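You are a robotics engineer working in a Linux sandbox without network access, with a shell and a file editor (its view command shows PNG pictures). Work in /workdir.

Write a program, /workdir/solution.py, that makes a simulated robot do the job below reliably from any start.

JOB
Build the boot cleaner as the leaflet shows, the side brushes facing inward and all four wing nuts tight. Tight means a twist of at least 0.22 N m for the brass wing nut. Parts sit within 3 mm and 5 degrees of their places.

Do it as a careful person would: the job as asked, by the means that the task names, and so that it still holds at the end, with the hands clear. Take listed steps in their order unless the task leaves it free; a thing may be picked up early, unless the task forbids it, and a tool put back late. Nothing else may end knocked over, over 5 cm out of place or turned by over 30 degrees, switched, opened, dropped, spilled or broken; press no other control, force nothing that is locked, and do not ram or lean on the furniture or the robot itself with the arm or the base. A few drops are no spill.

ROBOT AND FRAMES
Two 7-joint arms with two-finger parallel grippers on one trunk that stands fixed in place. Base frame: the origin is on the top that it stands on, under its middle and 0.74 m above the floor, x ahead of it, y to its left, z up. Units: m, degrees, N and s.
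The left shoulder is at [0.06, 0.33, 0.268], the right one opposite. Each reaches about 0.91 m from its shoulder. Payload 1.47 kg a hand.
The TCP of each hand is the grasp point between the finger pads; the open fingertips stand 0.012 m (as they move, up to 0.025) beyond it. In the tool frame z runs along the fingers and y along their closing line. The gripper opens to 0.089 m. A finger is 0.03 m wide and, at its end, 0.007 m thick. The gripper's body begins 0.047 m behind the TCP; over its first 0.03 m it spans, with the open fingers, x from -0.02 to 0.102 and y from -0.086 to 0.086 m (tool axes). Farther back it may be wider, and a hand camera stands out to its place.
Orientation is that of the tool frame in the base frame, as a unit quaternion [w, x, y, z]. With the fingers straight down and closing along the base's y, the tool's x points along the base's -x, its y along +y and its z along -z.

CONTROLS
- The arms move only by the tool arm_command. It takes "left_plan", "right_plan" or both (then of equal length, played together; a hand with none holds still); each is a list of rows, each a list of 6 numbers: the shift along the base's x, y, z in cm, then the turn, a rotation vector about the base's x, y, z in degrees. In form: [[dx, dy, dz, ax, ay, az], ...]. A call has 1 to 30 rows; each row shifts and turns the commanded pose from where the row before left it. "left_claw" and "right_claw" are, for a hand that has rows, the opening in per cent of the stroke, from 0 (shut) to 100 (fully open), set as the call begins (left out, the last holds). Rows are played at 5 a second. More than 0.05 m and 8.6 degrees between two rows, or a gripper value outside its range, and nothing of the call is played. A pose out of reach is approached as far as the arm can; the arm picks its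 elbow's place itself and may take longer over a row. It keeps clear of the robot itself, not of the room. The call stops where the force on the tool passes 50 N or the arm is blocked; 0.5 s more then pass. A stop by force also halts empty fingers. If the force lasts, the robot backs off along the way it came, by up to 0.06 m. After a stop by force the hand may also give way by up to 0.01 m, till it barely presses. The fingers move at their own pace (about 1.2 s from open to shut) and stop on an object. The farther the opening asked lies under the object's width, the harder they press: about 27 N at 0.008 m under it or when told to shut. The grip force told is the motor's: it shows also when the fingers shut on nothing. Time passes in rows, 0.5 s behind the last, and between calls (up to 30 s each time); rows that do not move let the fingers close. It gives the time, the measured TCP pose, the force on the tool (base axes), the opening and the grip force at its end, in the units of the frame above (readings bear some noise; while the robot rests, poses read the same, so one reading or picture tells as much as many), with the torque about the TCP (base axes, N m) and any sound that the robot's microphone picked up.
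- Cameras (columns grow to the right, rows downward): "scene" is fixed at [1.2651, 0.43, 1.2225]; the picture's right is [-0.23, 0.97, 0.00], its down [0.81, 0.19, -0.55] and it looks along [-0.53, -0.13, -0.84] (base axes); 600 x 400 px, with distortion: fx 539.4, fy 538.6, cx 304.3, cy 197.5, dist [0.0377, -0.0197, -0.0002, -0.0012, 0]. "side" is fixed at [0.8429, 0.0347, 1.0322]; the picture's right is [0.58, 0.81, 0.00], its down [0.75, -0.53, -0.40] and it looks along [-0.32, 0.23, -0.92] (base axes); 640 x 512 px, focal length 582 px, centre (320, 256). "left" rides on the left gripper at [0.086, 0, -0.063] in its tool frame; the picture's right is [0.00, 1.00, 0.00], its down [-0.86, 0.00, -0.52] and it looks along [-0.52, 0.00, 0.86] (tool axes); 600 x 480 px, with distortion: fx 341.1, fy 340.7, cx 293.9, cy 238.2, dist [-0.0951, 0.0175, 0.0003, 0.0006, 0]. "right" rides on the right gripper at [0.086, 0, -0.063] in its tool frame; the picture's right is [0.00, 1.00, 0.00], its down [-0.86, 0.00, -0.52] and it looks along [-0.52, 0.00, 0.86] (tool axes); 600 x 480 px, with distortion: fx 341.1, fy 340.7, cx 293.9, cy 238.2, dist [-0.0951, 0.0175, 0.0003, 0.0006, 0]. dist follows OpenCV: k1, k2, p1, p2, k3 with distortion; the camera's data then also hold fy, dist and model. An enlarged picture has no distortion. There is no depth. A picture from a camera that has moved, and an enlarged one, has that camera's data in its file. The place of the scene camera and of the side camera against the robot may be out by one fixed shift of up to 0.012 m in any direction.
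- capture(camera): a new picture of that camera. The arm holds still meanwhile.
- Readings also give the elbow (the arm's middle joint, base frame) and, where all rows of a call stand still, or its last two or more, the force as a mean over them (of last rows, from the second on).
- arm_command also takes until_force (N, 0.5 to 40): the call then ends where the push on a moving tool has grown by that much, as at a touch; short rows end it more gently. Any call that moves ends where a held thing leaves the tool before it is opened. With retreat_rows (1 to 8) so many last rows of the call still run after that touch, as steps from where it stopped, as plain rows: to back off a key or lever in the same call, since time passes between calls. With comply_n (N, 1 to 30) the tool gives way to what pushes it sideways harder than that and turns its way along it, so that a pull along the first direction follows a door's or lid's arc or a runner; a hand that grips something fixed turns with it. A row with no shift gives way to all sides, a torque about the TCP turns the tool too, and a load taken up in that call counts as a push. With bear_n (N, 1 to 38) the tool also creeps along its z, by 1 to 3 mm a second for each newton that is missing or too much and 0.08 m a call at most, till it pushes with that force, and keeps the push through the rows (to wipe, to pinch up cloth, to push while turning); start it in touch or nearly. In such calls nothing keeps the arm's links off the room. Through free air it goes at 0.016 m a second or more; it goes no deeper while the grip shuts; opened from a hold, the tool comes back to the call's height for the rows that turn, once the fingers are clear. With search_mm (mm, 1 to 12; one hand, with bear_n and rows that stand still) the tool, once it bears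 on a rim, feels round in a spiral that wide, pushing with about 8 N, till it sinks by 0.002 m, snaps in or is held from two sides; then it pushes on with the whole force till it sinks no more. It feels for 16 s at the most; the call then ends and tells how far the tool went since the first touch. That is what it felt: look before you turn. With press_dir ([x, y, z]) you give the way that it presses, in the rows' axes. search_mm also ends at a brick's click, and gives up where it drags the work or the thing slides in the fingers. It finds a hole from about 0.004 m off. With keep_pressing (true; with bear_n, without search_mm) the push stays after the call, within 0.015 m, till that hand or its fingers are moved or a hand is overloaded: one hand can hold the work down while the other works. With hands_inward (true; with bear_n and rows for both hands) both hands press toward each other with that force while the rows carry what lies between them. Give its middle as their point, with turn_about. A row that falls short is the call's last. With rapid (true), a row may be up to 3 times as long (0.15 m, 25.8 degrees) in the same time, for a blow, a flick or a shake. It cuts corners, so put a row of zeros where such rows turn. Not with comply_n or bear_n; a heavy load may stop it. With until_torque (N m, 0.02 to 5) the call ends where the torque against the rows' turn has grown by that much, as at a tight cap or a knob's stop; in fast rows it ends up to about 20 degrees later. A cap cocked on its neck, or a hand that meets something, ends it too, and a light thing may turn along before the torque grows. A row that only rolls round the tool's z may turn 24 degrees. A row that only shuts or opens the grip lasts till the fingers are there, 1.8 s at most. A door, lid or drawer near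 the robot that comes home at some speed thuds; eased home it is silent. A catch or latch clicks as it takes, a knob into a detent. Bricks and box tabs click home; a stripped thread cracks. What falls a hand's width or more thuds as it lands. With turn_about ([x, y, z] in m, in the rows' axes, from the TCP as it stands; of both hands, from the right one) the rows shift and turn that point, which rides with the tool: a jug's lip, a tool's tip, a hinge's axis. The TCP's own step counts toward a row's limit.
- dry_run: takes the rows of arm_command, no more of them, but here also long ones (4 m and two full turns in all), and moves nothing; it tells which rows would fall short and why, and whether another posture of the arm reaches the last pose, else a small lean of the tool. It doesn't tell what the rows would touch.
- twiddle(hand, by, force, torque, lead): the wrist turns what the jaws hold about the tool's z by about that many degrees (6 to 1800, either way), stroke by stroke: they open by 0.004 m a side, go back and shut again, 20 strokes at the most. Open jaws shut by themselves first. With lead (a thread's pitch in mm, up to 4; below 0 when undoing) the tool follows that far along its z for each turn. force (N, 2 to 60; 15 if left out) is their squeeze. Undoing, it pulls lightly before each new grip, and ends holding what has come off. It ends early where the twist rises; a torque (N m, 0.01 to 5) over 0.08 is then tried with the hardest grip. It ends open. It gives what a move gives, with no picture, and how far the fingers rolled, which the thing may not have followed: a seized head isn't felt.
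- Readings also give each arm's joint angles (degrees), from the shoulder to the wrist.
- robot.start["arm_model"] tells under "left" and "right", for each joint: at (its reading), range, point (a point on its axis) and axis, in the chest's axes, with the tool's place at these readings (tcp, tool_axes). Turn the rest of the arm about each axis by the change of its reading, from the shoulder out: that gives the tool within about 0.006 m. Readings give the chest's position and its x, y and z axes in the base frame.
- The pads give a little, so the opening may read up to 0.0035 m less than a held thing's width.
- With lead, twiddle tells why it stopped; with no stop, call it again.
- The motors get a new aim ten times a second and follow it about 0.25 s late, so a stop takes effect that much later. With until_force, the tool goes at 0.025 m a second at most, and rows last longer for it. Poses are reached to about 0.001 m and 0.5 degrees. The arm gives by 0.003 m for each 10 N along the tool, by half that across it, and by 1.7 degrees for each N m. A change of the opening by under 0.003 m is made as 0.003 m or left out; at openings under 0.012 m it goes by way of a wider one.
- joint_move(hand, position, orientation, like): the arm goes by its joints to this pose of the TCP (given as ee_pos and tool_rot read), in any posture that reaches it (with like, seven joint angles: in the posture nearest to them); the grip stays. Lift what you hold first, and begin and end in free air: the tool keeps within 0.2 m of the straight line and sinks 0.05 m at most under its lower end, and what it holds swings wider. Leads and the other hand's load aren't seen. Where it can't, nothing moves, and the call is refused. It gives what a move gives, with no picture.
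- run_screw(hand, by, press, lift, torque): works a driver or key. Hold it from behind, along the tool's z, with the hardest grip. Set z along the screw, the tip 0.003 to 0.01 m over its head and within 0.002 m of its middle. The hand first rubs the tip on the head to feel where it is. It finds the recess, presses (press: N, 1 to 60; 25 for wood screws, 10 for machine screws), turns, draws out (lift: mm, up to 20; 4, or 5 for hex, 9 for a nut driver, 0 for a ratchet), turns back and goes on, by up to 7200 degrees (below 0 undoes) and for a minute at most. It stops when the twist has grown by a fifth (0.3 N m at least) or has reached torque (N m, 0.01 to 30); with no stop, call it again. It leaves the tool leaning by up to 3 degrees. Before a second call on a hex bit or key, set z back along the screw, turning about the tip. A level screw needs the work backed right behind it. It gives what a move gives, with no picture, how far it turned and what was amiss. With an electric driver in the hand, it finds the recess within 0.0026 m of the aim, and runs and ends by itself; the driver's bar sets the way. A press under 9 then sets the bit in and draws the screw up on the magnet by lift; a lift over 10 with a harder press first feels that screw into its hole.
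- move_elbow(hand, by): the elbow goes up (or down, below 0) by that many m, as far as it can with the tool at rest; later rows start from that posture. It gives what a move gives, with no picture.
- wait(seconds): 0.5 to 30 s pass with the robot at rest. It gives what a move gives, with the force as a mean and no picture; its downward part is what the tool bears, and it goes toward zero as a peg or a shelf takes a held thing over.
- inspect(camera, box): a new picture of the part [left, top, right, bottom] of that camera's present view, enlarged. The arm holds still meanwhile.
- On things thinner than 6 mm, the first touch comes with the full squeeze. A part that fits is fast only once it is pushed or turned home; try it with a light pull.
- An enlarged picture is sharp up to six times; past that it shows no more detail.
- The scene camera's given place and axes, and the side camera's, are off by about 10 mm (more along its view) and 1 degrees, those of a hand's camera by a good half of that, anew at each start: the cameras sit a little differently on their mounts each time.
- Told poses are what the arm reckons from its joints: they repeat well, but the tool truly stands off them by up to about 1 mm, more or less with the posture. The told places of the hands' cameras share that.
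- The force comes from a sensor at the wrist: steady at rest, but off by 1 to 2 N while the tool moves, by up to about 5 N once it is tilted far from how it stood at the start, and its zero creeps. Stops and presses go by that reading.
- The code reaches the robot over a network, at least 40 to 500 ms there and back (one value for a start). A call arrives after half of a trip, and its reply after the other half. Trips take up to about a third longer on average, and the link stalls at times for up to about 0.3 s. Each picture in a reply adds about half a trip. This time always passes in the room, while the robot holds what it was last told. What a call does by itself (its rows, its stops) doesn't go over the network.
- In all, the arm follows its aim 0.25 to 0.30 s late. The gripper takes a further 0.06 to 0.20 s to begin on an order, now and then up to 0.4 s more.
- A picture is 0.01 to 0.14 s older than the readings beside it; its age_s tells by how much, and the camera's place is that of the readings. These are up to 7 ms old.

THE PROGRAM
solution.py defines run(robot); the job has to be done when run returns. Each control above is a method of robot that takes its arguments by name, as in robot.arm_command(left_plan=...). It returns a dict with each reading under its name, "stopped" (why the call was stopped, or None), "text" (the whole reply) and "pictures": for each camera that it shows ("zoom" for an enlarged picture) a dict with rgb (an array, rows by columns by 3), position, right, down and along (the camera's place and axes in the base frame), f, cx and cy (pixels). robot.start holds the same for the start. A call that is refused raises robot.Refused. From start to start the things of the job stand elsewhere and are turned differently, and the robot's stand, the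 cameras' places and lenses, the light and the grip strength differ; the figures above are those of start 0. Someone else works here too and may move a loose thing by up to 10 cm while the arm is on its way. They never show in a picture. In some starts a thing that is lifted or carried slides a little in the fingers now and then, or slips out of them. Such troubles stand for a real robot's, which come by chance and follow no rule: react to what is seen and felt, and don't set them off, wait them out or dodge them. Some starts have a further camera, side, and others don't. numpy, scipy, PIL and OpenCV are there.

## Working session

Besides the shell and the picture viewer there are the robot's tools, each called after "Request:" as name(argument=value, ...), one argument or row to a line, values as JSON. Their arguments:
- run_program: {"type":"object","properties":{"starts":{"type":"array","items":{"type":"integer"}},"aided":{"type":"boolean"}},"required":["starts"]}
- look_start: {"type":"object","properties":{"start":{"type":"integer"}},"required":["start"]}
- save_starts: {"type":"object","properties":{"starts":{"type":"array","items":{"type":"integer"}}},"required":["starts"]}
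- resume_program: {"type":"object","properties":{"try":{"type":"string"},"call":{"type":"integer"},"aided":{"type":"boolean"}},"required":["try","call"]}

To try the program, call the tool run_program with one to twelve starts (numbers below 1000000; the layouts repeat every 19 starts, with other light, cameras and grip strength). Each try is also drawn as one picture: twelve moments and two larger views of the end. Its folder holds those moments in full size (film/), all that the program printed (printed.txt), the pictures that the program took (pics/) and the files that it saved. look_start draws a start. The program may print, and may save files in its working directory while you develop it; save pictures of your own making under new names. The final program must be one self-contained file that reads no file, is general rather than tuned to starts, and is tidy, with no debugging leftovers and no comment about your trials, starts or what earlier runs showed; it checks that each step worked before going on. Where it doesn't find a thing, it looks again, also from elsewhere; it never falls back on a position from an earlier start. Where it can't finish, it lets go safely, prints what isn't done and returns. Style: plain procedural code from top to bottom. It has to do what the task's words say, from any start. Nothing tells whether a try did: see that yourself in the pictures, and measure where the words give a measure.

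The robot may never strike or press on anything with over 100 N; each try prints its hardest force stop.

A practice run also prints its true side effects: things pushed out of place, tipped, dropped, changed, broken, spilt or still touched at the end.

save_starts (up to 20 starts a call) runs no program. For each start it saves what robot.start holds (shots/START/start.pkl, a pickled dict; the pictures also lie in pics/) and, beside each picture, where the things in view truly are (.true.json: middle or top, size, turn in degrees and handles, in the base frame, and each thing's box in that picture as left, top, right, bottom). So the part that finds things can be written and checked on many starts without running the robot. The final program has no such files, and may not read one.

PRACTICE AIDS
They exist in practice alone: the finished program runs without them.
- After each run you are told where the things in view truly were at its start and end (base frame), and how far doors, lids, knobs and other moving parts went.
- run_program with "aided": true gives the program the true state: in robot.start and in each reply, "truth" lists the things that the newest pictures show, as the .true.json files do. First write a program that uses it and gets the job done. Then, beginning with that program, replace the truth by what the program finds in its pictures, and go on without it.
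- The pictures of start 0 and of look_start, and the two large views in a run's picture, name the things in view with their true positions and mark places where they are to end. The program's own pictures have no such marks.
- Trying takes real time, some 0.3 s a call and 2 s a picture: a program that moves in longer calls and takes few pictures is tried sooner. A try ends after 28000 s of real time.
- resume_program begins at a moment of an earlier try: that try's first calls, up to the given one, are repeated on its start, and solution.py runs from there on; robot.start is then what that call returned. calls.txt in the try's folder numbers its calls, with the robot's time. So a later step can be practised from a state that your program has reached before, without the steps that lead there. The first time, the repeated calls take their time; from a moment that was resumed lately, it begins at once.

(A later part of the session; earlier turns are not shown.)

```bash
cd /workdir; cat src/a_geom.py src/b_model.py src/c_cam.py src/d_move.py
```

```text
"""Builds the boot cleaner with the left arm, guided by its hand camera."""
import functools
import itertools

import cv2
import numpy as np
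from scipy.spatial import ConvexHull
from scipy.spatial.transform import Rotation

X, Y, UP = np.eye(3)
S = {}  # what the program knows: the robot, its last readings, the plate, the parts


# ---------------------------------------------------------------- poses (4 x 4 matrices)

def spin(vector):
    """Rotation matrix of a rotation vector in degrees."""
    return cv2.Rodrigues(np.radians(np.array(vector, float)))[0]


def spin_of(matrix):
    return np.degrees(Rotation.from_matrix(matrix[:3, :3]).as_rotvec())


def frame(place=(0, 0, 0), turn=np.eye(3)):
    pose = np.eye(4)
    pose[:3, :3], pose[:3, 3] = turn, place
    return pose


def flat(place, yaw=0.0):
    return frame(place, spin(UP * yaw))


def inverse(pose):
    return frame(-pose[:3, 3] @ pose[:3, :3], pose[:3, :3].T)


def apply(pose, points):
    return np.asarray(points) @ pose[:3, :3].T + pose[:3, 3]


def raised(pose, height):
    return frame(UP * height) @ pose


def at_height(pose, z):
    return raised(pose, z - pose[2, 3])


def nudged(pose, change):
    """The pose shifted (mm) and turned (degrees) along its own axes."""
    return pose @ frame(np.array(change[:3]) / 1000, spin(change[3:]))


def wrap(angle):
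    return (angle + 180) % 360 - 180


def heading(vector):
    return np.degrees(np.arctan2(vector[1], vector[0]))


def toward(yaw):
    return spin(UP * yaw)[:, 0]


def lean_of(pose):
    return np.degrees(np.arccos(np.clip(pose[2, 2], -1, 1)))


def fingers_down(yaw, tilt=0.0):
    """Tool orientation with the camera's side toward yaw; tilt lifts that side."""
    return spin(UP * yaw) @ np.diag([1.0, -1.0, -1.0]) @ spin(Y * tilt)


def swing_and_yaw(pose):
    axis = np.cross(-UP, pose[:3, 2])
    size = np.linalg.norm(axis)
    swing = axis / max(size, 1e-9) * np.degrees(np.arctan2(size, -pose[2, 2]))
    return swing, heading(spin(-swing) @ pose[:3, 0])


# ---------------------------------------------------------------- shapes (mm in, m out)

RING = np.array([toward(yaw) for yaw in range(0, 360, 15)])
BALL = np.vstack([RING * np.cos(angle) - UP * np.sin(angle) for angle in np.radians(range(0, 90, 20))])
CUBE = np.array(list(itertools.product((-1, 1), repeat=3)))
SPHERE = np.array([toward(137.508 * n) * np.sqrt(1 - z * z) + UP * z for n, z in enumerate(np.linspace(-1, 1, 700))])
COLOURS = ["wood", "brown", "black", "green", "brass", "steel"]


def solid(corners, colour):
    """A convex piece with points along its edges: place, direction, two face normals, crease."""
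    corners = np.array(corners, float) / 1000
    hull, edges = ConvexHull(corners), []
    for i, k in itertools.product(range(len(hull.simplices)), range(3)):
        j = hull.neighbors[i, k]
        one, other = hull.equations[[i, j], :3]
        if j > i and one @ other < 0.9999:
            a, b = corners[np.delete(hull.simplices[i], k)]
            length = np.linalg.norm(b - a)
            count = int(length / 0.003) + 1
            edges += [[*(a + (b - a) * (n + 0.5) / count), *((b - a) / length), *one, *other, one @ other < 0.7]
                      for n in range(count)]
    low, high = corners.min(0), corners.max(0)
    return {"corners": corners, "colour": colour, "edges": np.array(edges),
            "planes": np.unique(hull.equations.round(6), axis=0), "box": np.r_[high + low, high - low] / 2}


def block(xs, ys, zs, colour=None):
    return solid(list(itertools.product(xs, ys, zs)), colour)


def peg(x, y, profile, colour):
    return solid(np.vstack([RING * radius + [x, y, z] for radius, z in profile]), colour)


def skin_of(piece, area):
    """Points spread over a piece's faces, one to each area: place, normal, colour."""
    hull = ConvexHull(piece["corners"])
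    a, b, c = piece["corners"][hull.simplices].transpose(1, 0, 2)
    ends = np.cumsum(np.linalg.norm(np.cross(b - a, c - a), axis=1) / 2 / area)
    numbers = np.arange(0.5, ends[-1])
    faces = np.searchsorted(ends, numbers)
    s, t = np.outer([0.7549, 0.5698], numbers)[..., None] % 1
    s, t = np.where(s + t > 1, [1 - s, 1 - t], [s, t])
    return np.c_[a[faces] + s * (b - a)[faces] + t * (c - a)[faces], hull.equations[faces, :3],
                 np.full(len(faces), COLOURS.index(piece["colour"]))]


def shape(solids, mark="steel", holes=(), bore=5, rests=()):
    """A kind of part: its pieces, the colour it is known by, its holes and its other ways of lying."""
    edges = [piece["edges"] for piece in solids if piece["colour"] not in ("brown", "black")]
    area = sum(ConvexHull(piece["corners"]).area for piece in solids) / 500
    skin = np.vstack([skin_of(piece, area) for piece in solids])
    for x in holes:
        skin = skin[np.hypot(1000 * skin[:, 0] - x, 1000 * skin[:, 1]) > bore]
        edges += [np.c_[(RING * bore + [x, 0, z]) / 1000, np.cross(UP, RING), np.tile([0, 0, side] * 2 + [1], (24, 1))]
                  for z, side in ((0, -1), (1000 * solids[0]["corners"][:, 2].max(), 1))]
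    corners = np.vstack([piece["corners"] for piece in solids])
    return {"solids": solids, "mark": mark, "edges": np.vstack(edges), "skin": skin, "area": area, "corners": corners,
            "middle": (corners.min(0) + corners.max(0)) / 2, "rests": [(0, 0, 0), *rests]}


STROKE = 0.0888
BOARD_Z, PLATE_Z = 0.009, 0.017
PLATE_HALF = np.array([0.1358, 0.08])
BOARD = (-0.421, 0.421, -0.1955, 0.127)
STUDS = [(u, v) for u in (-118, 118) for v in (-50, 50)]
WING = [(8, 2.7), (17.8, 6.4), (20.2, 18), (19.4, 20.4), (16, 21.3), (13, 21), (8, 11.2)]

# Each part's frame lies at the middle of its underside, z up; its usual grip closes along y.
KINDS = {
    "sole brush": shape([block((-75, 75), (-15, 15), (0, 18), "wood"), block((-55, 55), (-13, 13), (18, 42), "brown")],
                        "brown", (-64, 64), 4, [(90, 0, 0), (180, 0, 0)]),
    "sleeve": shape([peg(0, 0, [(11, 0), (11, 50)], "steel")], "steel", (0,), 5, [(0, 90, 0)]),
    "side brush": shape([block((-75, 75), (-12, 12), (0, 40), "wood"), block((-68, 68), (12, 40), (5, 35), "black")],
                        "black", (-50, 50), 5, [(90, 0, 0), (-90, 0, 0)]),
    "top rail": shape([block((-75, 75), (-12, 12), (0, 9), "green")], "green", (-50, 50), 5, [(90, 0, 0)]),
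    "wing nut": shape([peg(0, 0, [(8.3, 0), (8.3, 11.2)], "brass")]
                      + [solid([[x, side * y, z] for x in (-2, 2) for y, z in WING], "brass") for side in (-1, 1)],
                      "brass", rests=[(0, 90, 0), (0, 123, 0)]),
    "plate": shape([block((-135.8, 135.8), (-80, 80), (-8, 0), "steel")]
                   + [peg(u, v, [(3.9, 0), (3.9, 111.2), (3, 112.2)], "steel") for u, v in STUDS]),
}

# Of the plate's edges only the studs and the stretches of its top rim between the jig's corners show well.
U, V, Z = np.abs(KINDS["plate"]["edges"][:, :3].T)
KINDS["plate"]["edges"] = KINDS["plate"]["edges"][(Z > 0.009) | ((Z < 1e-5) & ((U < 0.1) | (V < 0.042)))]

# What stands fixed round the plate, in its frame: the board, the jig, the pins, the rails' risers and a rag.
FURNITURE = ([block(1000 * np.array(BOARD[:2]), 1000 * np.array(BOARD[2:]), (-17, -8)),
              block((-145, 145), (-89, 89), (-8, 0)), block((450, 620), (-160, 130), (-17, 30))]
             + [block((u - 3, u + 3), (v - 3, v + 3), (0, 12)) for u in (-75, -25, 25, 75) for v in (-64, 64)]
             + [block((367 * side, 404 * side), (v - 5, v + 5), (-8, -1)) for side in (-1, 1) for v in (-30, 60)])

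LABEL = block((-417, -296), (-191, -173), (-8.1, -8), "steel")  # the white one on the board's corner

# point: where the pads take a part (mm); depth: how far below that the fingertips go; shifts: how far beside it
# they may go; turns: its symmetries; leans: at which it falls upright when let go, and past 80 onto its side;
# drop: how far it may slide home by itself; lead: how far it goes down its pins or studs; askew: by how much
# the closing pads may have to swivel it.
HANDLING = {
    "sole brush": {"point": (0, 0, 12), "depth": 7, "shifts": (0, 15, -15, 30, -30, 45, -45), "turns": (0, 180),
                   "leans": (0, 28, 34, 130, 140), "drop": 0.005, "lead": 0.012, "askew": 0},
    "sleeve": {"point": (0, 0, 25), "depth": 13, "shifts": (0, 6, -6, 12, -12), "turns": range(0, 360, 15),
               "leans": (0, 6, 12), "drop": 0.031, "lead": 0.112, "askew": 90},
    "side brush": {"point": (0, 14, 20), "depth": 12, "shifts": (0, 15, -15, 30, -30, 45, -45), "turns": (0,),
                   "leans": (0, 25, 33), "drop": 0.005, "lead": 0.062, "askew": 0},
    "top rail": {"point": (0, 0, 6), "depth": 5.5, "shifts": (0, 12, -12, 24, -24, 36, -36, 66, -66), "turns": (0, 180),
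                 "leans": (0, 40, 50), "drop": 0.005, "lead": 0.022, "askew": 45},
    "wing nut": {"point": (0, 0, 18), "depth": 9, "shifts": (0, 4, -4, 7, -7, 10, -10), "turns": (0,),
                 "leans": (0, 11, 22, 88), "drop": 0, "lead": 0.013, "askew": 90},
}
SMALL = ("sleeve", "wing nut")
REVERSIBLE = ("sleeve", "side brush", "top rail")

# The leaflet's steps: each part's seats on the plate as u, v, height (mm) and yaw.
STEPS = {
    "sole brush": [(u, 0, 0, 90) for u in (-25, 25, -75, 75)],
    "sleeve": [(u, v, 0, 0) for u, v in STUDS],
    "side brush": [(-118, 0, 50, -90), (118, 0, 50, 90)],
    "top rail": [(-118, 0, 90, 90), (118, 0, 90, 90)],
    "wing nut": [(u, v, 99, 0) for u, v in STUDS],
}


def tip_length(width):
    """How far the fingertips stand beyond the TCP at an opening."""
    return np.sqrt(0.055 ** 2 - (0.035465 - (STROKE - width) / 2) ** 2) - 0.030039


def hand_boxes(width):
    """Boxes (middle, half size) round the fingers, the gripper's body and its camera."""
    y, tip, knuckles = 500 * width, 1000 * tip_length(width), 88 - 360 * (STROKE - width)
    spans = [((-15, 15), sorted((side * y, side * (y + thick))), (tip - back, tip - front))
             for side in (-1, 1) for thick, back, front in ((7, 16, 0), (13, 37, 16), (26, 52, 37), (42, 100, 52))]
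    spans += [((-15, 15), (-knuckles, knuckles), (-80, -44)), ((-22, 22), (-50, 50), (-90, -58)),
              ((-40, 40), (-52, 52), (-200, -85)), ((-55, -20), (-22, 22), (-135, -82)),
              ((30, 95), (-12, 12), (-130, -75)), ((62, 110), (-24, 24), (-88, -40))]
    spans = np.array(spans) / 1000
    return np.c_[spans.mean(2), np.diff(spans)[..., 0] / 2]


# ---------------------------------------------------------------- cameras

def prepared(picture):
    """A picture without distortion, with the camera's pose and smoothed logarithmic tones."""
    lens = np.array([[picture["f"], 0, picture["cx"]], [0, picture.get("fy", picture["f"]), picture["cy"]], [0, 0, 1]])
    grid = cv2.initUndistortRectifyMap(lens, np.array(picture.get("dist", np.zeros(5)), float), None, lens,
                                       picture["rgb"].shape[1::-1], cv2.CV_32FC2)[0]
    rgb = sample(picture["rgb"].astype(np.float32), grid)
    tones = np.log(cv2.GaussianBlur(rgb, (0, 0), 0.7) + 15)
    left, _, right = np.linalg.svd(np.column_stack([picture[k] for k in ("right", "down", "along")]))
    told = frame(picture["position"], left @ right)
    return {"lens": lens, "told": told, "pose": nudged(told, S["mount"]), "tool": tool(), "opening": opening(),
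            "tones": tones, "warmth": tones @ np.float32([2, 1, -2])}


def project(picture, points, camera=None):
    local = apply(inverse(picture["pose"] if camera is None else camera), points)
    flattened = np.clip(local[..., :2] / np.maximum(local[..., 2:], 0.005), -20, 20)
    return flattened @ picture["lens"][:2, :2] + picture["lens"][:2, 2]


def on_plane(picture, pixels, z):
    """Where the rays through pixels meet a level plane."""
    to_ray = picture["pose"][:3, :3] @ np.linalg.inv(picture["lens"])
    rays = np.insert(np.array(pixels, float), 2, 1, axis=-1) @ to_ray.T
    eye = picture["pose"][:3, 3]
    return eye + rays * ((z - eye[2]) / np.minimum(rays[..., 2:], -0.05))


def in_view(picture, pixels, margin=4):
    return np.all((pixels > margin) & (pixels < np.array(picture["warmth"].shape[::-1]) - margin), axis=-1)


def sample(image, pixels):
    pixels = np.asarray(pixels, np.float32)
    grid = pixels.reshape(1, -1, 2) if pixels.ndim == 2 else pixels
    values = cv2.remap(image, grid, None, cv2.INTER_LINEAR, borderMode=cv2.BORDER_REPLICATE)
    return values[0] if pixels.ndim == 2 else values


def spot_plate(picture):
    """Rough pose of the base plate: a dark, bluish rectangle of the right size on bright wood."""
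    warmth = picture["warmth"]
    best, found = 0.3, None
    for level in np.arange(warmth.min(), warmth.max(), 0.06):
        mask = cv2.morphologyEx((warmth < level).astype(np.uint8), cv2.MORPH_OPEN, np.ones((5, 5)))
        for contour in cv2.findContours(mask, cv2.RETR_LIST, cv2.CHAIN_APPROX_SIMPLE)[0]:
            if cv2.contourArea(contour) < 1200:
                continue
            rim = on_plane(picture, contour[:, 0], PLATE_Z)[:, :2].astype(np.float32)
            middle, size, yaw = cv2.minAreaRect(rim)
            misfit = np.abs(np.sort(size)[::-1] / (2 * PLATE_HALF[:2]) - 1).sum()
            misfit += 1 - cv2.contourArea(rim) / max(size[0] * size[1], 1e-6)
            pose = flat([*middle, PLATE_Z], yaw + 90 * (size[1] > size[0]))
            around = apply(pose, [[u, v, 0] for u in (-0.06, 0, 0.06) for v in (-0.1, 0.1)])
            if misfit < best and np.median(sample(warmth, project(picture, around))) > level + 0.2:
                best, found = misfit, pose if pose[0, 0] > 0 else pose @ flat((0, 0, 0), 180)
    return found


# ---------------------------------------------------------------- moving the arm

def call(control, **arguments):
    try:
        reply = getattr(S["robot"], control)(**arguments)
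    except S["robot"].Refused:
        return {"stopped": "refused"}
    if "left_ee_pos" in reply:
        S["reply"] = reply
    return reply


def tool(hand="left"):
    w, x, y, z = S["reply"][hand + "_tool_rot"]
    return frame(S["reply"][hand + "_ee_pos"], Rotation.from_quat([x, y, z, w]).as_matrix())


def opening():
    return S["reply"]["left_opening"]


def claw(width):
    return float(np.clip(100 * width / STROKE, 0, 100))


def azimuth(pose):
    return heading(pose[:3, 3] - S["shoulder"])


def between(start, goal, fractions, wrist=0.0):
    """Poses on the way; the yaw goes the way round that the last joint allows."""
    swing0, yaw0 = swing_and_yaw(start)
    swing1, yaw1 = swing_and_yaw(goal)
    yaw0 = azimuth(start) + wrist + wrap(yaw0 - azimuth(start) - wrist)
    yaw1 = yaw0 + wrap(yaw1 - yaw0)
    if abs(yaw1 - yaw0) > 15:
        yaw1 = azimuth(goal) + wrap(yaw1 - azimuth(goal))
    return [frame(start[:3, 3] + t * (goal[:3, 3] - start[:3, 3]),
                  spin(swing0 + t * (swing1 - swing0)) @ fingers_down(yaw0 + t * (yaw1 - yaw0)))
            for t in fractions]


def rows_through(poses):
    return [np.r_[100 * (b[:3, 3] - a[:3, 3]), spin_of(b @ inverse(a))].tolist()
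            for a, b in zip(poses, poses[1:])]


def glide(goal, width=None, gently=False, **options):
    """Moves the tool straight to a pose, a long turn in legs; tells whether it got there."""
    start, wrist = tool(), S["reply"]["left_joint angles"][6]
    probe = np.array(rows_through(between(start, goal, np.linspace(0, 1, 13), wrist)))
    way, turn = 12 * np.linalg.norm(probe.reshape(-1, 2, 3), axis=2).max(0)
    steps = np.ones(int(max(way / 4.5, turn / 8.2)) + 1)
    if gently:
        steps = np.r_[0.15, 0.3, 0.5, 0.75, steps, 0.5]
    rows = rows_through(between(start, goal, np.r_[0, np.cumsum(steps)] / steps.sum(), wrist))
    if width is not None:
        options["left_claw"] = claw(width)
    for number, leg in enumerate(np.array_split(rows, int(max(len(rows) / 30, turn / 75)) + 1)):
        if number:
            raise_elbow()
        if call("arm_command", left_plan=leg.tolist(), **options)["stopped"]:
            return False
    return np.linalg.norm((tool() - goal)[:3, 3]) < 0.02


def grip(width):
    call("arm_command", left_plan=[[0.0] * 6], left_claw=claw(width))


def come_to_rest():
    call("arm_command", left_plan=[[0.0] * 6])


def raise_elbow():
    """Lifts the elbow if it has sunk sideways, as it does while the hand turns."""
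    if abs(S["reply"]["left_joint angles"][2]) > 15:
        call("move_elbow", hand="left", by=0.2)


def mend_posture():
    """Keeps the elbow up, and bends it again if the arm has stretched out straight."""
    if S["reply"]["left_joint angles"][3] < 20:
        yaw = azimuth(tool())
        x, y, z, w = Rotation.from_matrix(fingers_down(yaw)).as_quat().tolist()
        call("joint_move", hand="left", position=[*(S["shoulder"] + 0.5 * toward(yaw))[:2].tolist(), 0.32],
             orientation=[w, x, y, z], like=[float(-yaw), 0, 0, 100, 0, 80, 0])
    raise_elbow()


def park_right_arm():
    shift = (np.array([0.35, -0.28, 0.36]) - tool("right")[:3, 3]) * 100
    count = int(np.linalg.norm(shift) / 4.5) + 1
    call("arm_command", right_plan=[[*(shift / count).tolist(), 0.0, 0.0, 0.0]] * count)
```

```bash
cd /workdir; cat src/f_find.py
```

```text
# ---------------------------------------------------------------- judging poses by colours and lines

WEIGHTS = np.float32([0.6, 1, 1, 1, 1, 1])  # how much each of the COLOURS counts
LINE_WIDTH = 0.004  # a matching line counts like a matching strip of colour this wide


def above(values, level, softness):
    return np.clip((values - level) / (2 * softness) + 0.5, 0, 1)


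def blurred(image, width):
    return cv2.GaussianBlur(image, (0, 0), width)


def morphed(image, how, size):
    return cv2.morphologyEx(image, how, np.ones((int(size) | 1,) * 2))


def fill(image, pixels, value):
    cv2.fillConvexPoly(image, cv2.convexHull((pixels * 16).astype(np.int32)), value, shift=4)


def paint(picture, image, corners, value):
    """Paints the pixels that a convex piece covers."""
    if apply(inverse(picture["pose"]), corners)[:, 2].max() > 0.01:
        fill(image, project(picture, corners), value)


def wood_tone(picture):
    """The tone of the board beside the plate: all colours are judged against it."""
    spots = [[u, v, -0.008] for u in np.arange(-0.3, 0.3, 0.005) for v in np.arange(-0.19, -0.09, 0.005)]
    tones = sample(picture["tones"], project(picture, apply(S["plate"], spots)))
    usual = np.median(tones, 0)
    tones = tones[np.abs(tones - usual).max(1) < 0.35]
    unclipped = tones[tones[:, 0] <= max(np.log(263), np.percentile(tones[:, 0], 3))]
    return usual[1] + np.median(unclipped - unclipped[:, 1:2], 0)


def colour_evidence(tones, mm):
    """For each pixel and colour, from 1 (surely that) to -1 (surely not); glare leaves it open."""
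    light, blue = tones[..., 1], tones[..., 2]
    red, yellow = blurred(tones[..., 0] - light, 0.8), blurred(light - blue, 0.8)
    gold, glint = yellow - 1.2 * red, morphed(blue, cv2.MORPH_TOPHAT, 30 * mm)
    rough = blurred(morphed(light, cv2.MORPH_CLOSE, 11) - morphed(light, cv2.MORPH_OPEN, 11), 2)
    bristly = above(rough, 0.12, 0.05) * above(-morphed(blurred(light, 1), cv2.MORPH_OPEN, 5), 0.7, 0.15)
    brown = bristly * (1 + above(red, 0.05, 0.03)) / 2
    black = bristly * (1 + above(-red, -0.05, 0.03) * above(-yellow, 0.03, 0.04)) / 2
    brass = above(gold, 0.16, 0.06) * above(red, -0.15, 0.05) * above(yellow, 0.12, 0.05)
    shine = above(morphed(light, cv2.MORPH_TOPHAT, 9 * mm), 0.25, 0.1) * morphed(brass, cv2.MORPH_CLOSE, 8 * mm)
    glare = above(blue, 0.15, 0.08) * above(morphed(light, cv2.MORPH_TOPHAT, 18 * mm), 0.25, 0.08)
    glare *= morphed(morphed(brass, cv2.MORPH_OPEN, 2 * mm), cv2.MORPH_DILATE, 26 * mm)
    brass = np.max([brass, shine, 0.9 * glare], 0)
    steel = above(-yellow, 0.08, 0.04) * above(light, -0.5, 0.15) * above(glint, 0.2, 0.1)
    steel *= np.maximum(above(-gold, -0.02, 0.03), above(light, 0.05, 0.1))
    pale = above(blue, -0.05, 0.1) * above(-yellow, 0.05, 0.05)
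    wood = above(yellow, -0.12, 0.06) * above(red, -0.12, 0.05) * (1 - bristly) * (1 - brass)
    wood = np.maximum(wood * (0.75 + 0.25 * above(yellow, 0.06, 0.07)), 0.6 * pale * above(light, 0.1, 0.1))
    green = np.maximum(above(yellow - red, 0.22, 0.07) * above(-red, 0.17, 0.05), 0.4 * pale)
    return 2 * np.dstack([wood, brown, black, green, brass, steel]) - 1


def line_evidence(tones):
    """For each pixel, how clearly a line passes and which way, as a vector at twice its angle."""
    dx, dy = (cv2.Sobel(tones, -1, *order, scale=1 / 8) for order in ((1, 0), (0, 1)))
    power = blurred((dx * dx + dy * dy).sum(2), 3) + 0.018 ** 2
    lines = blurred(np.dstack([(dy * dy - dx * dx).sum(2), -2 * (dx * dy).sum(2)]), 0.8) / power[..., None]
    lines /= np.maximum(np.linalg.norm(lines, axis=2, keepdims=True), 1.5)
    return 0.6 * lines + 0.8 * blurred(lines, 4)


def add_evidence(picture, distance=None):
    """Adds the evidence for colours and lines, for things at about that distance."""
    mm = picture["lens"][0, 0] / (distance or max(picture["pose"][2, 3] - 0.04, 0.1)) / 1000
    clear = np.pad(np.ones(np.array(picture["warmth"].shape) - 4, np.float32), 2)
    for box in hand_boxes(picture["opening"])[:8]:
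        paint(picture, clear, apply(picture["tool"], box[:3] + box[3:] * CUBE), 0)
    picture["clear"] = morphed(clear, cv2.MORPH_ERODE, 3)
    picture["colours"] = colour_evidence(picture["tones"] - S["wood"], mm) * picture["clear"][..., None]
    picture["lines"] = line_evidence(picture["tones"]) * picture["clear"][..., None]
    pixels = np.indices(clear.shape)[::-1].transpose(1, 2, 0)
    picture["board"] = ground_at(on_plane(picture, pixels, BOARD_Z)) == BOARD_Z
    return picture


def without(picture, things):
    """A copy of the picture in which what the board and these things explain is no evidence for anything else."""
    pieces = [(pose, piece) for kind, pose in things for piece in KINDS[kind]["solids"][kind == "plate":]]
    pieces = [(apply(pose, piece["corners"]), COLOURS.index(piece["colour"]))
              for pose, piece in pieces + [(S["plate"], LABEL)]]
    expected = np.where(picture["board"], 8, 9).astype(np.uint8)
    covered = np.zeros((len(COLOURS), *expected.shape), np.uint8)
    for corners, number in sorted(pieces, key=lambda piece: piece[0][:, 2].max()):
        paint(picture, expected, corners, number)
        paint(picture, covered[number], corners, 1)
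    explained = (expected == 8) * np.clip(picture["colours"][..., 0], 0, 0.5)
    for number, own in enumerate(covered):
        explained = np.maximum(explained, morphed(own, cv2.MORPH_DILATE, 5) * picture["colours"][..., number])
    seams = blurred(np.float32(morphed(expected, cv2.MORPH_GRADIENT, 5) > 0), 1)
    return dict(picture, colours=np.maximum(picture["colours"] - explained[..., None], -1),
                lines=picture["lines"] * (1 - 0.8 * seams[..., None]))


@functools.lru_cache(None)
def aspects(kind):
    """A part's thinned edges and, for each direction in SPHERE, how much of each skin point and edge point shows."""
    model, blockers, shown, drawn = KINDS[kind], blockers_of([(kind, np.eye(4))]), [], []
    skin, edges = model["skin"], model["edges"][::1 + (len(model["edges"]) > 300)]
    lengths = np.where(edges[:, 12] > 0, 0.0022, 0.003) * len(model["edges"]) / len(edges)
    for direction in SPHERE:
        eye = model["middle"] + 0.2 * direction
        shown.append(model["area"] * np.maximum(skin[:, 3:6] @ direction, 0) * unhidden(skin[:, :3], eye, blockers))
        drawn.append(LINE_WIDTH * lengths * np.linalg.norm(np.cross(edges[:, 3:6], direction), axis=1)
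                     * outlining(edges, eye) * unhidden(edges[:, :3], eye, blockers))
    return edges, np.float32(shown), np.float32(drawn)


def evidence_for(picture, kind, poses):
    """For each pose, in pixels: the evidence for its colours and for its lines, and how much of each is in view."""
    model, (edges, shown, drawn) = KINDS[kind], aspects(kind)
    skin, local = model["skin"], inverse(picture["pose"]) @ poses
    sight = -np.einsum("nji,nj->ni", local[:, :3, :3], local[:, :3, 3]) - model["middle"]
    aspect = (sight @ SPHERE.T).argmax(1)
    scale = (picture["lens"][0, 0] / np.maximum(local[:, 2, :3] @ model["middle"] + local[:, 2, 3], 0.04)) ** 2
    points = np.insert(np.vstack([skin[:, :3], edges[:, :3], edges[:, :3] + 0.001 * edges[:, 3:6]]), 3, 1, axis=1)
    rays = np.float32(picture["lens"] @ local[:, :3]) @ np.float32(points.T)
    pixels = (rays[:, :2] / np.maximum(rays[:, 2:], 0.005)).transpose(0, 2, 1)
    spots, starts, ends = np.split(pixels, [len(skin), len(skin) + len(edges)], axis=1)
    areas = shown[aspect] * WEIGHTS[skin[:, 6].astype(int)]
    if kind == "sleeve":
        areas *= above(poses[:, 2, :3] @ skin[:, 3:6].T, 0.6, 0.2)
    colours = 0
    for number in np.unique(skin[:, 6]).astype(int):
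        own = skin[:, 6] == number
        colours += (sample(picture["colours"][..., number], spots[:, own]) * areas[:, own]).sum(1)
    dx, dy = (ends - starts).transpose(2, 0, 1)
    found = sample(picture["lines"], starts)
    found = (found[..., 0] * (dx * dx - dy * dy) + 2 * found[..., 1] * dx * dy) / (dx * dx + dy * dy + 1e-9)
    return scale * np.array([colours, (found * drawn[aspect]).sum(1), (sample(picture["clear"], spots) * areas).sum(1),
                             (sample(picture["clear"], starts) * drawn[aspect]).sum(1)])


def merit(pictures, kind, poses, place):
    """How much of the pictures each pose explains, in square millimetres at the distance of a place."""
    return sum(np.array([1, 2, 0, -0.5]) @ evidence_for(picture, kind, poses) / len(pictures)
               * (1000 * apply(inverse(picture["pose"]), place)[2] / picture["lens"][0, 0]) ** 2
               for picture in pictures)


def clarities(picture, kind, poses):
    """For each pose, from -1 to 1: how surely the picture shows the part's colours, and how surely its lines."""
    sums = np.hstack([evidence_for(picture, kind, poses[n:n + 3000]) for n in range(0, len(poses), 3000)])
    return sums[:2] / (sums[2:] + 30)


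def clarity(picture, kind, pose):
    return clarities(picture, kind, pose[None])[:, 0]


def middle_of(kind, pose):
    return apply(pose, KINDS[kind]["middle"])


def climb(pictures, kind, pose, spread, axes=np.eye(4), rounds=10, crowd=120):
    """Searches round a pose, by about spread (mm, degrees) along the given axes, for the one of most merit."""
    pivot, free = frame(middle_of(kind, pose), axes[:3, :3]), np.flatnonzero(spread)
    chance, mean, scatter = np.random.default_rng(0), np.zeros(len(free)), np.eye(len(free))
    floor = ground_at(apply(pose, KINDS[kind]["corners"])).min() - 0.002
    for _ in range(rounds):
        tries = np.vstack([mean, chance.multivariate_normal(mean, scatter, crowd)])
        changes, moves = np.zeros((len(tries), 6)), np.tile(np.eye(4), (len(tries), 1, 1))
        changes[:, free] = tries * np.array(spread)[free]
        moves[:, :3, :3] = Rotation.from_rotvec(changes[:, 3:], degrees=True).as_matrix()
        moves[:, :3, 3] = changes[:, :3] / 1000
        poses = pivot @ moves @ inverse(pivot) @ pose
        sunk = floor - (poses[:, 2, :3] @ KINDS[kind]["corners"].T).min(1) - poses[:, 2, 3]
        merits = merit(pictures, kind, poses, pivot[:3, 3]) - 1e5 * np.maximum(sunk, 0)
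        elite = tries[np.argsort(-merits)[:crowd // 8]]
        scatter = 0.25 * scatter + 0.75 * (elite - mean).T @ (elite - mean) / len(elite)
        mean = elite.mean(0)
    return poses[merits.argmax()]


# ---------------------------------------------------------------- finding the parts

def ground_at(points):
    """Height of the bench, the board or the plate under points."""
    u, v, _ = np.moveaxis(apply(inverse(S["plate"]), points), -1, 0)
    board = BOARD_Z * ((BOARD[0] < u) & (u < BOARD[1]) & (BOARD[2] < v) & (v < BOARD[3]))
    return np.where((np.abs(u) < PLATE_HALF[0]) & (np.abs(v) < PLATE_HALF[1]), PLATE_Z, board)


def on_bench(points):
    u, v, _ = apply(inverse(S["plate"]), points).T
    return (np.abs(u) < 0.55) & (-0.245 < v) & (v < np.where(np.abs(u) < 0.27, 0.14, 0.25))


def laid(kind, turn, place, ground):
    """The pose of a part so turned, with its middle over a place and its lowest point on the ground."""
    pose = frame((0, 0, 0), turn)
    return frame([*(place - middle_of(kind, pose))[:2], ground - apply(pose, KINDS[kind]["corners"])[:, 2].min()], turn)


def known(but=None):
    """Kind and pose of everything whose place is known."""
    parts = [(part["kind"], part["pose"]) for part in S["fitted"] + S["loose"] if part is not but]
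    return [("plate", S["plate"])] + parts


def resting_poses(picture, kind, rests, pixels):
    """For each way of resting, poses at all yaws that put the part at these pixels."""
    groups = []
    for rest in rests:
        standing = kind == "sleeve" and not any(rest)
        shapes = np.array([laid(kind, spin(UP * yaw) @ spin(rest), np.zeros(3), 0)
                           for yaw in range(0, 1 if standing else 360, 12)])
        height = middle_of(kind, shapes[0])[2] * (2 if standing else 1)
        ground = ground_at(on_plane(picture, pixels, height + BOARD_Z))[:, None]
        poses = np.repeat(shapes[None], len(pixels), 0)
        poses[..., :3, 3] += (on_plane(picture, pixels, height + ground) - UP * height)[:, None]
        groups.append(poses.reshape(-1, 4, 4))
    return groups


def propped(picture, kind, pose):
    """The pose moved along the line of sight till the part rests on what is known to lie under it."""
    sight = picture["pose"][:3, 3] - middle_of(kind, pose)
    return frame(sight / sight[2] * -clearance(apply(pose, KINDS[kind]["skin"][:, :3]), S["props"])) @ pose


def score(pictures, kind, poses):
    return sum(np.array([1, 2]) @ clarities(picture, kind, np.array(poses)) for picture in pictures) / len(pictures)


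def best_resting(pictures, kind, poses):
    """Some resting poses fitted to the pictures, the best first; upright ones have the benefit of the doubt."""
    size, place = 40 * np.ptp(KINDS[kind]["corners"], axis=0).max(), middle_of(kind, poses[0])
    poses = [climb(pictures, kind, pose, [size, size, 0, 0, 0, 6], rounds=7, crowd=64) for pose in poses]
    others = [propped(pictures[0], kind, pose) for pose in poses]
    poses += [climb(pictures, kind, other, [2, 2, 0, 0, 0, 2], rounds=4, crowd=64)
              for pose, other in zip(poses, others) if 0.003 < abs(other - pose)[2, 3] < 0.06]
    favour = [1 + (0.1 if size > 5 else 0.02) * (lean_of(pose) < 45) for pose in poses]
    return [poses[number] for number in np.argsort(-merit(pictures, kind, np.array(poses), place) * favour)]


def best_tipped(pictures, kind, poses):
    """The best fit near any of these poses, at any height and lean."""
    poses = [climb(pictures, kind, raised(pose, 0.003), [3, 3, 6, 10, 10, 5], rounds=14) for pose in poses]
    return poses[merit(pictures, kind, np.array(poses), middle_of(kind, poses[0])).argmax()]


def convincing(kind, colours, lines):
    return colours > (0.3 if kind == "wing nut" else 0.15) and lines > (0.12 if kind == "wing nut" else 0.31)


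def count_near(places, place):
    return sum(np.linalg.norm(other - place) < 0.02 for other in places)


def promise(picture, kind, poses):
    """The score of rough poses, in which lines count only where the colours speak for the part, too."""
    colours, lines = clarities(picture, kind, poses)
    return colours + 2 * lines * (colours > 0.03)


def parts_in(picture, kind, everywhere):
    """Poses of the parts of a kind in the picture that aren't known yet: where their colour shows, or everywhere."""
    picture, found = without(picture, known()), []
    mm = picture["lens"][0, 0] / picture["pose"][2, 3] / 1000
    step = round(mm * (3 if kind in SMALL else 6))
    marks = morphed(picture["colours"][..., COLOURS.index(KINDS[kind]["mark"])], cv2.MORPH_CLOSE, 16 * mm)
    marks = blurred(marks, step / 2)[::step, ::step]
    pixels = np.argwhere(marks > (0.1 if not everywhere else -0.5 if kind in SMALL else -2))[:, ::-1] * step
    pixels = pixels[on_bench(on_plane(picture, pixels, 0.02))]
    pixels = pixels[::len(pixels) // (2000 if everywhere else 400) + 1]
    if not len(pixels):
        return []
    rests = KINDS[kind]["rests"][:1 if kind == "sleeve" and not everywhere else None]
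    groups = resting_poses(picture, kind, rests, pixels)
    hopes = [promise(picture, kind, poses) for poses in groups]
    spots = [project(picture, poses[:, :3, :3] @ KINDS[kind]["middle"] + poses[:, :3, 3]) for poses in groups]
    for _ in range(8):
        first = np.argmax([hope.max() for hope in hopes])
        if hopes[first].max() < 0.3:
            break
        near = [np.linalg.norm(others - spots[first][hopes[first].argmax()], axis=1) < 20 * mm for others in spots]
        fits = best_resting([picture], kind, [poses[close][hope[close].argmax()]
                                              for poses, hope, close in zip(groups, hopes, near) if close.any()])
        if everywhere:
            fits.insert(1, best_tipped([picture], kind, fits[:2]))
        pose = fits[int(everywhere and np.diff(score([picture], kind, fits[:2]))[0] > 0.2)]
        skin = project(picture, apply(pose, KINDS[kind]["skin"][:, :3]))
        whole = in_view(picture, skin).mean() > 0.85 and sample(picture["clear"], skin).mean() > 0.6
        colours, lines = clarity(picture, kind, pose)
        if convincing(kind, colours, lines):
            others = [middle_of(kind, part["pose"])
                      for part in S["fitted"] + S["loose"] + found if part["kind"] == kind]
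            if whole and on_bench(pose[:3, 3]) and count_near(S["doubts"] + 2 * others, middle_of(kind, pose)) < 2:
                found.append({"kind": kind, "pose": pose, "clarity": colours + lines})
            picture = without(picture, [(kind, pose)])
        for poses, hope, close in zip(groups, hopes, near):
            hope[close] = -1
            again = np.argsort(-hope)[:min(1500, (hope > 0).sum())]
            hope[:] = -1
            if len(again):
                hope[again] = promise(picture, kind, poses[again])
    return found


def in_sight(picture, part):
    """Whether nothing keeps the picture from showing a part where it is thought to be."""
    points = apply(part["pose"], KINDS[part["kind"]]["edges"][::4, :3])
    blockers = blockers_of(known(part)) + fingers_in(picture)
    return (in_view(picture, project(picture, points), 8).all()
            and unhidden(points + UP * 0.002, picture["pose"][:3, 3], blockers).mean() > 0.7)


def loose(kind):
    return [part for part in S["loose"] if part["kind"] == kind]


def missing(kind):
    return len(loose(kind)) < len(open_seats(kind))


def forget(part):
    S["loose"] = [other for other in S["loose"] if other is not part]
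    map_heights()


def vacate(part):
    S["fitted"] = [other for other in S["fitted"] if other is not part]


def doubt(part):
    """Forgets a part that turned out not to be where it seemed; a place doubted twice is passed over."""
    S["doubts"].append(middle_of(part["kind"], part["pose"]))
    forget(part)


def take_stock(picture, wanted=None):
    """Brings the lists of parts up to date: what lies under the camera is found afresh, a wanted kind in any pose."""
    S["loose"] = [part for part in S["loose"] if not in_sight(picture, part) or (
        np.linalg.norm((part["pose"] - picture["pose"])[:2, 3]) > 0.1
        and clarity(picture, part["kind"], part["pose"]).min() > 0.1)]
    if wanted and missing(wanted):
        for seat in open_seats(wanted):
            check_seat(picture, wanted, seat)
    for kind in ("side brush", "sole brush", "top rail", "wing nut", "sleeve"):
        map_heights()
        S["loose"] += parts_in(picture, kind, False) if open_seats(kind) else []
    map_heights()
    if wanted and missing(wanted):
        S["loose"] += sorted(parts_in(picture, wanted, True), key=lambda part: part["clarity"])[-1:]
        map_heights()


def located(pictures, part):
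    """A part's exact pose from several close views, or None if they don't all show it."""
    kind, middle = part["kind"], middle_of(part["kind"], part["pose"])
    map_heights(part)
    pictures, seeds = [without(picture, known(part)) for picture in pictures], []
    grounds = {float(ground_at(middle)), round(apply(part["pose"], KINDS[kind]["corners"])[:, 2].min(), 3)}
    for rest, ground in itertools.product(KINDS[kind]["rests"], grounds):
        poses = np.array([laid(kind, spin(UP * yaw) @ spin(rest), middle, ground) for yaw in range(0, 360, 6)])
        seeds.append(poses[merit(pictures, kind, poses, middle).argmax()])
    fits = best_resting(pictures, kind, seeds)
    fits = [fits[0], best_tipped(pictures, kind, fits[:2] + [part["pose"]])]
    if kind != "wing nut":
        fits = [fit_edges(pictures, kind, pose, np.eye(4), give, [2.5, 1.5, 1, 0.7], known(part))[0]
                for pose, give in zip(fits, ([3, 3, 0.5, 0, 0, 3], [3, 3, 3, 4, 4, 3]))]
    pose = fits[int(np.diff(score(pictures, kind, fits))[0] > 0.15)]
    S["dbg"] = (fits, score(pictures, kind, fits), [clarity(picture, kind, pose) for picture in pictures])
    map_heights()
    shown = [clarity(picture, kind, pose) + 0.08 for picture in pictures]
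    seen = all(convincing(kind, colours + 2 * max(lines - 0.55, 0), lines) for colours, lines in shown)
    return pose if seen else None


def in_hand(picture, held):
    """The pose of a held part in the tool's frame: as it was, unless the picture shows it slid down or tipped."""
    kind, hand = held["kind"], picture["tool"]
    pictures, pose = [without(picture, [])], hand @ held["pose"]
    pads = hand @ frame(UP * (tip_length(held["width"]) - 0.008))
    tipped = [nudged(pads, [0, 0, 0, 0, pitch, 0]) @ inverse(pads) @ pose for pitch in range(-40, 41, 2)]
    slides = np.array([raised(other, -drop) for other in tipped for drop in np.arange(0, 0.036, 0.001)])
    unlikely = np.add.outer(np.abs(np.arange(-40, 41, 2)) / 100, np.arange(36) / 200).ravel()
    slid = slides[(score(pictures, kind, slides) - unlikely).argmax()]
    fits = [climb(pictures, kind, start, [0.4, 0.4, 0.4, 0, 0.4, 0], hand, rounds=4) for start in (pose, slid)]
    S["dbg"] = (fits[1], score(pictures, kind, fits))
    if np.diff(score(pictures, kind, fits))[0] < 0.25:
        return held["pose"]
    slid = inverse(hand) @ fits[1]
    return frame(Y * (held["pose"] - slid)[1, 3]) @ slid


def check_seat(picture, kind, seat, felt=False):
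    """Counts a seat as filled if the picture shows a part all the way down in it, or doesn't belie what was felt."""
    pictures, nut = [without(picture, known())], kind == "wing nut"
    poses = np.array([seat_pose(seat) @ flat((0, 0, 0), yaw) for yaw in range(0, 180 if nut else 1, 10)])
    pose = poses[score(pictures, kind, poses).argmax()]
    seen = climb(pictures, kind, pose, [0.3, 0.3, 0.3, 0, 0, 3 * nut], rounds=4)
    stuck = [nudged(pose, [0, 0, lift, 0, tip * min(lift, 8), 0])
             for lift in np.arange(6, 1000 * HANDLING[kind]["lead"] + 1, 1.5) for tip in (0, -0.8, 0.8)]
    scores = score(pictures, kind, [seen, *stuck])
    (colours, lines), ahead = clarity(pictures[0], kind, seen), scores[0] - scores[1:].max()
    S["dbg2"] = (np.array([colours, lines]), ahead)
    if colours > -0.3 and ahead > -0.3 if felt else colours > 0.12 and lines > 0.3 and ahead > 0:
        pose = flat(pose[:3, 3], heading(seen[:3, 0])) if nut else pose
        S["fitted"].append({"kind": kind, "seat": seat, "pose": pose})
        map_heights()
```

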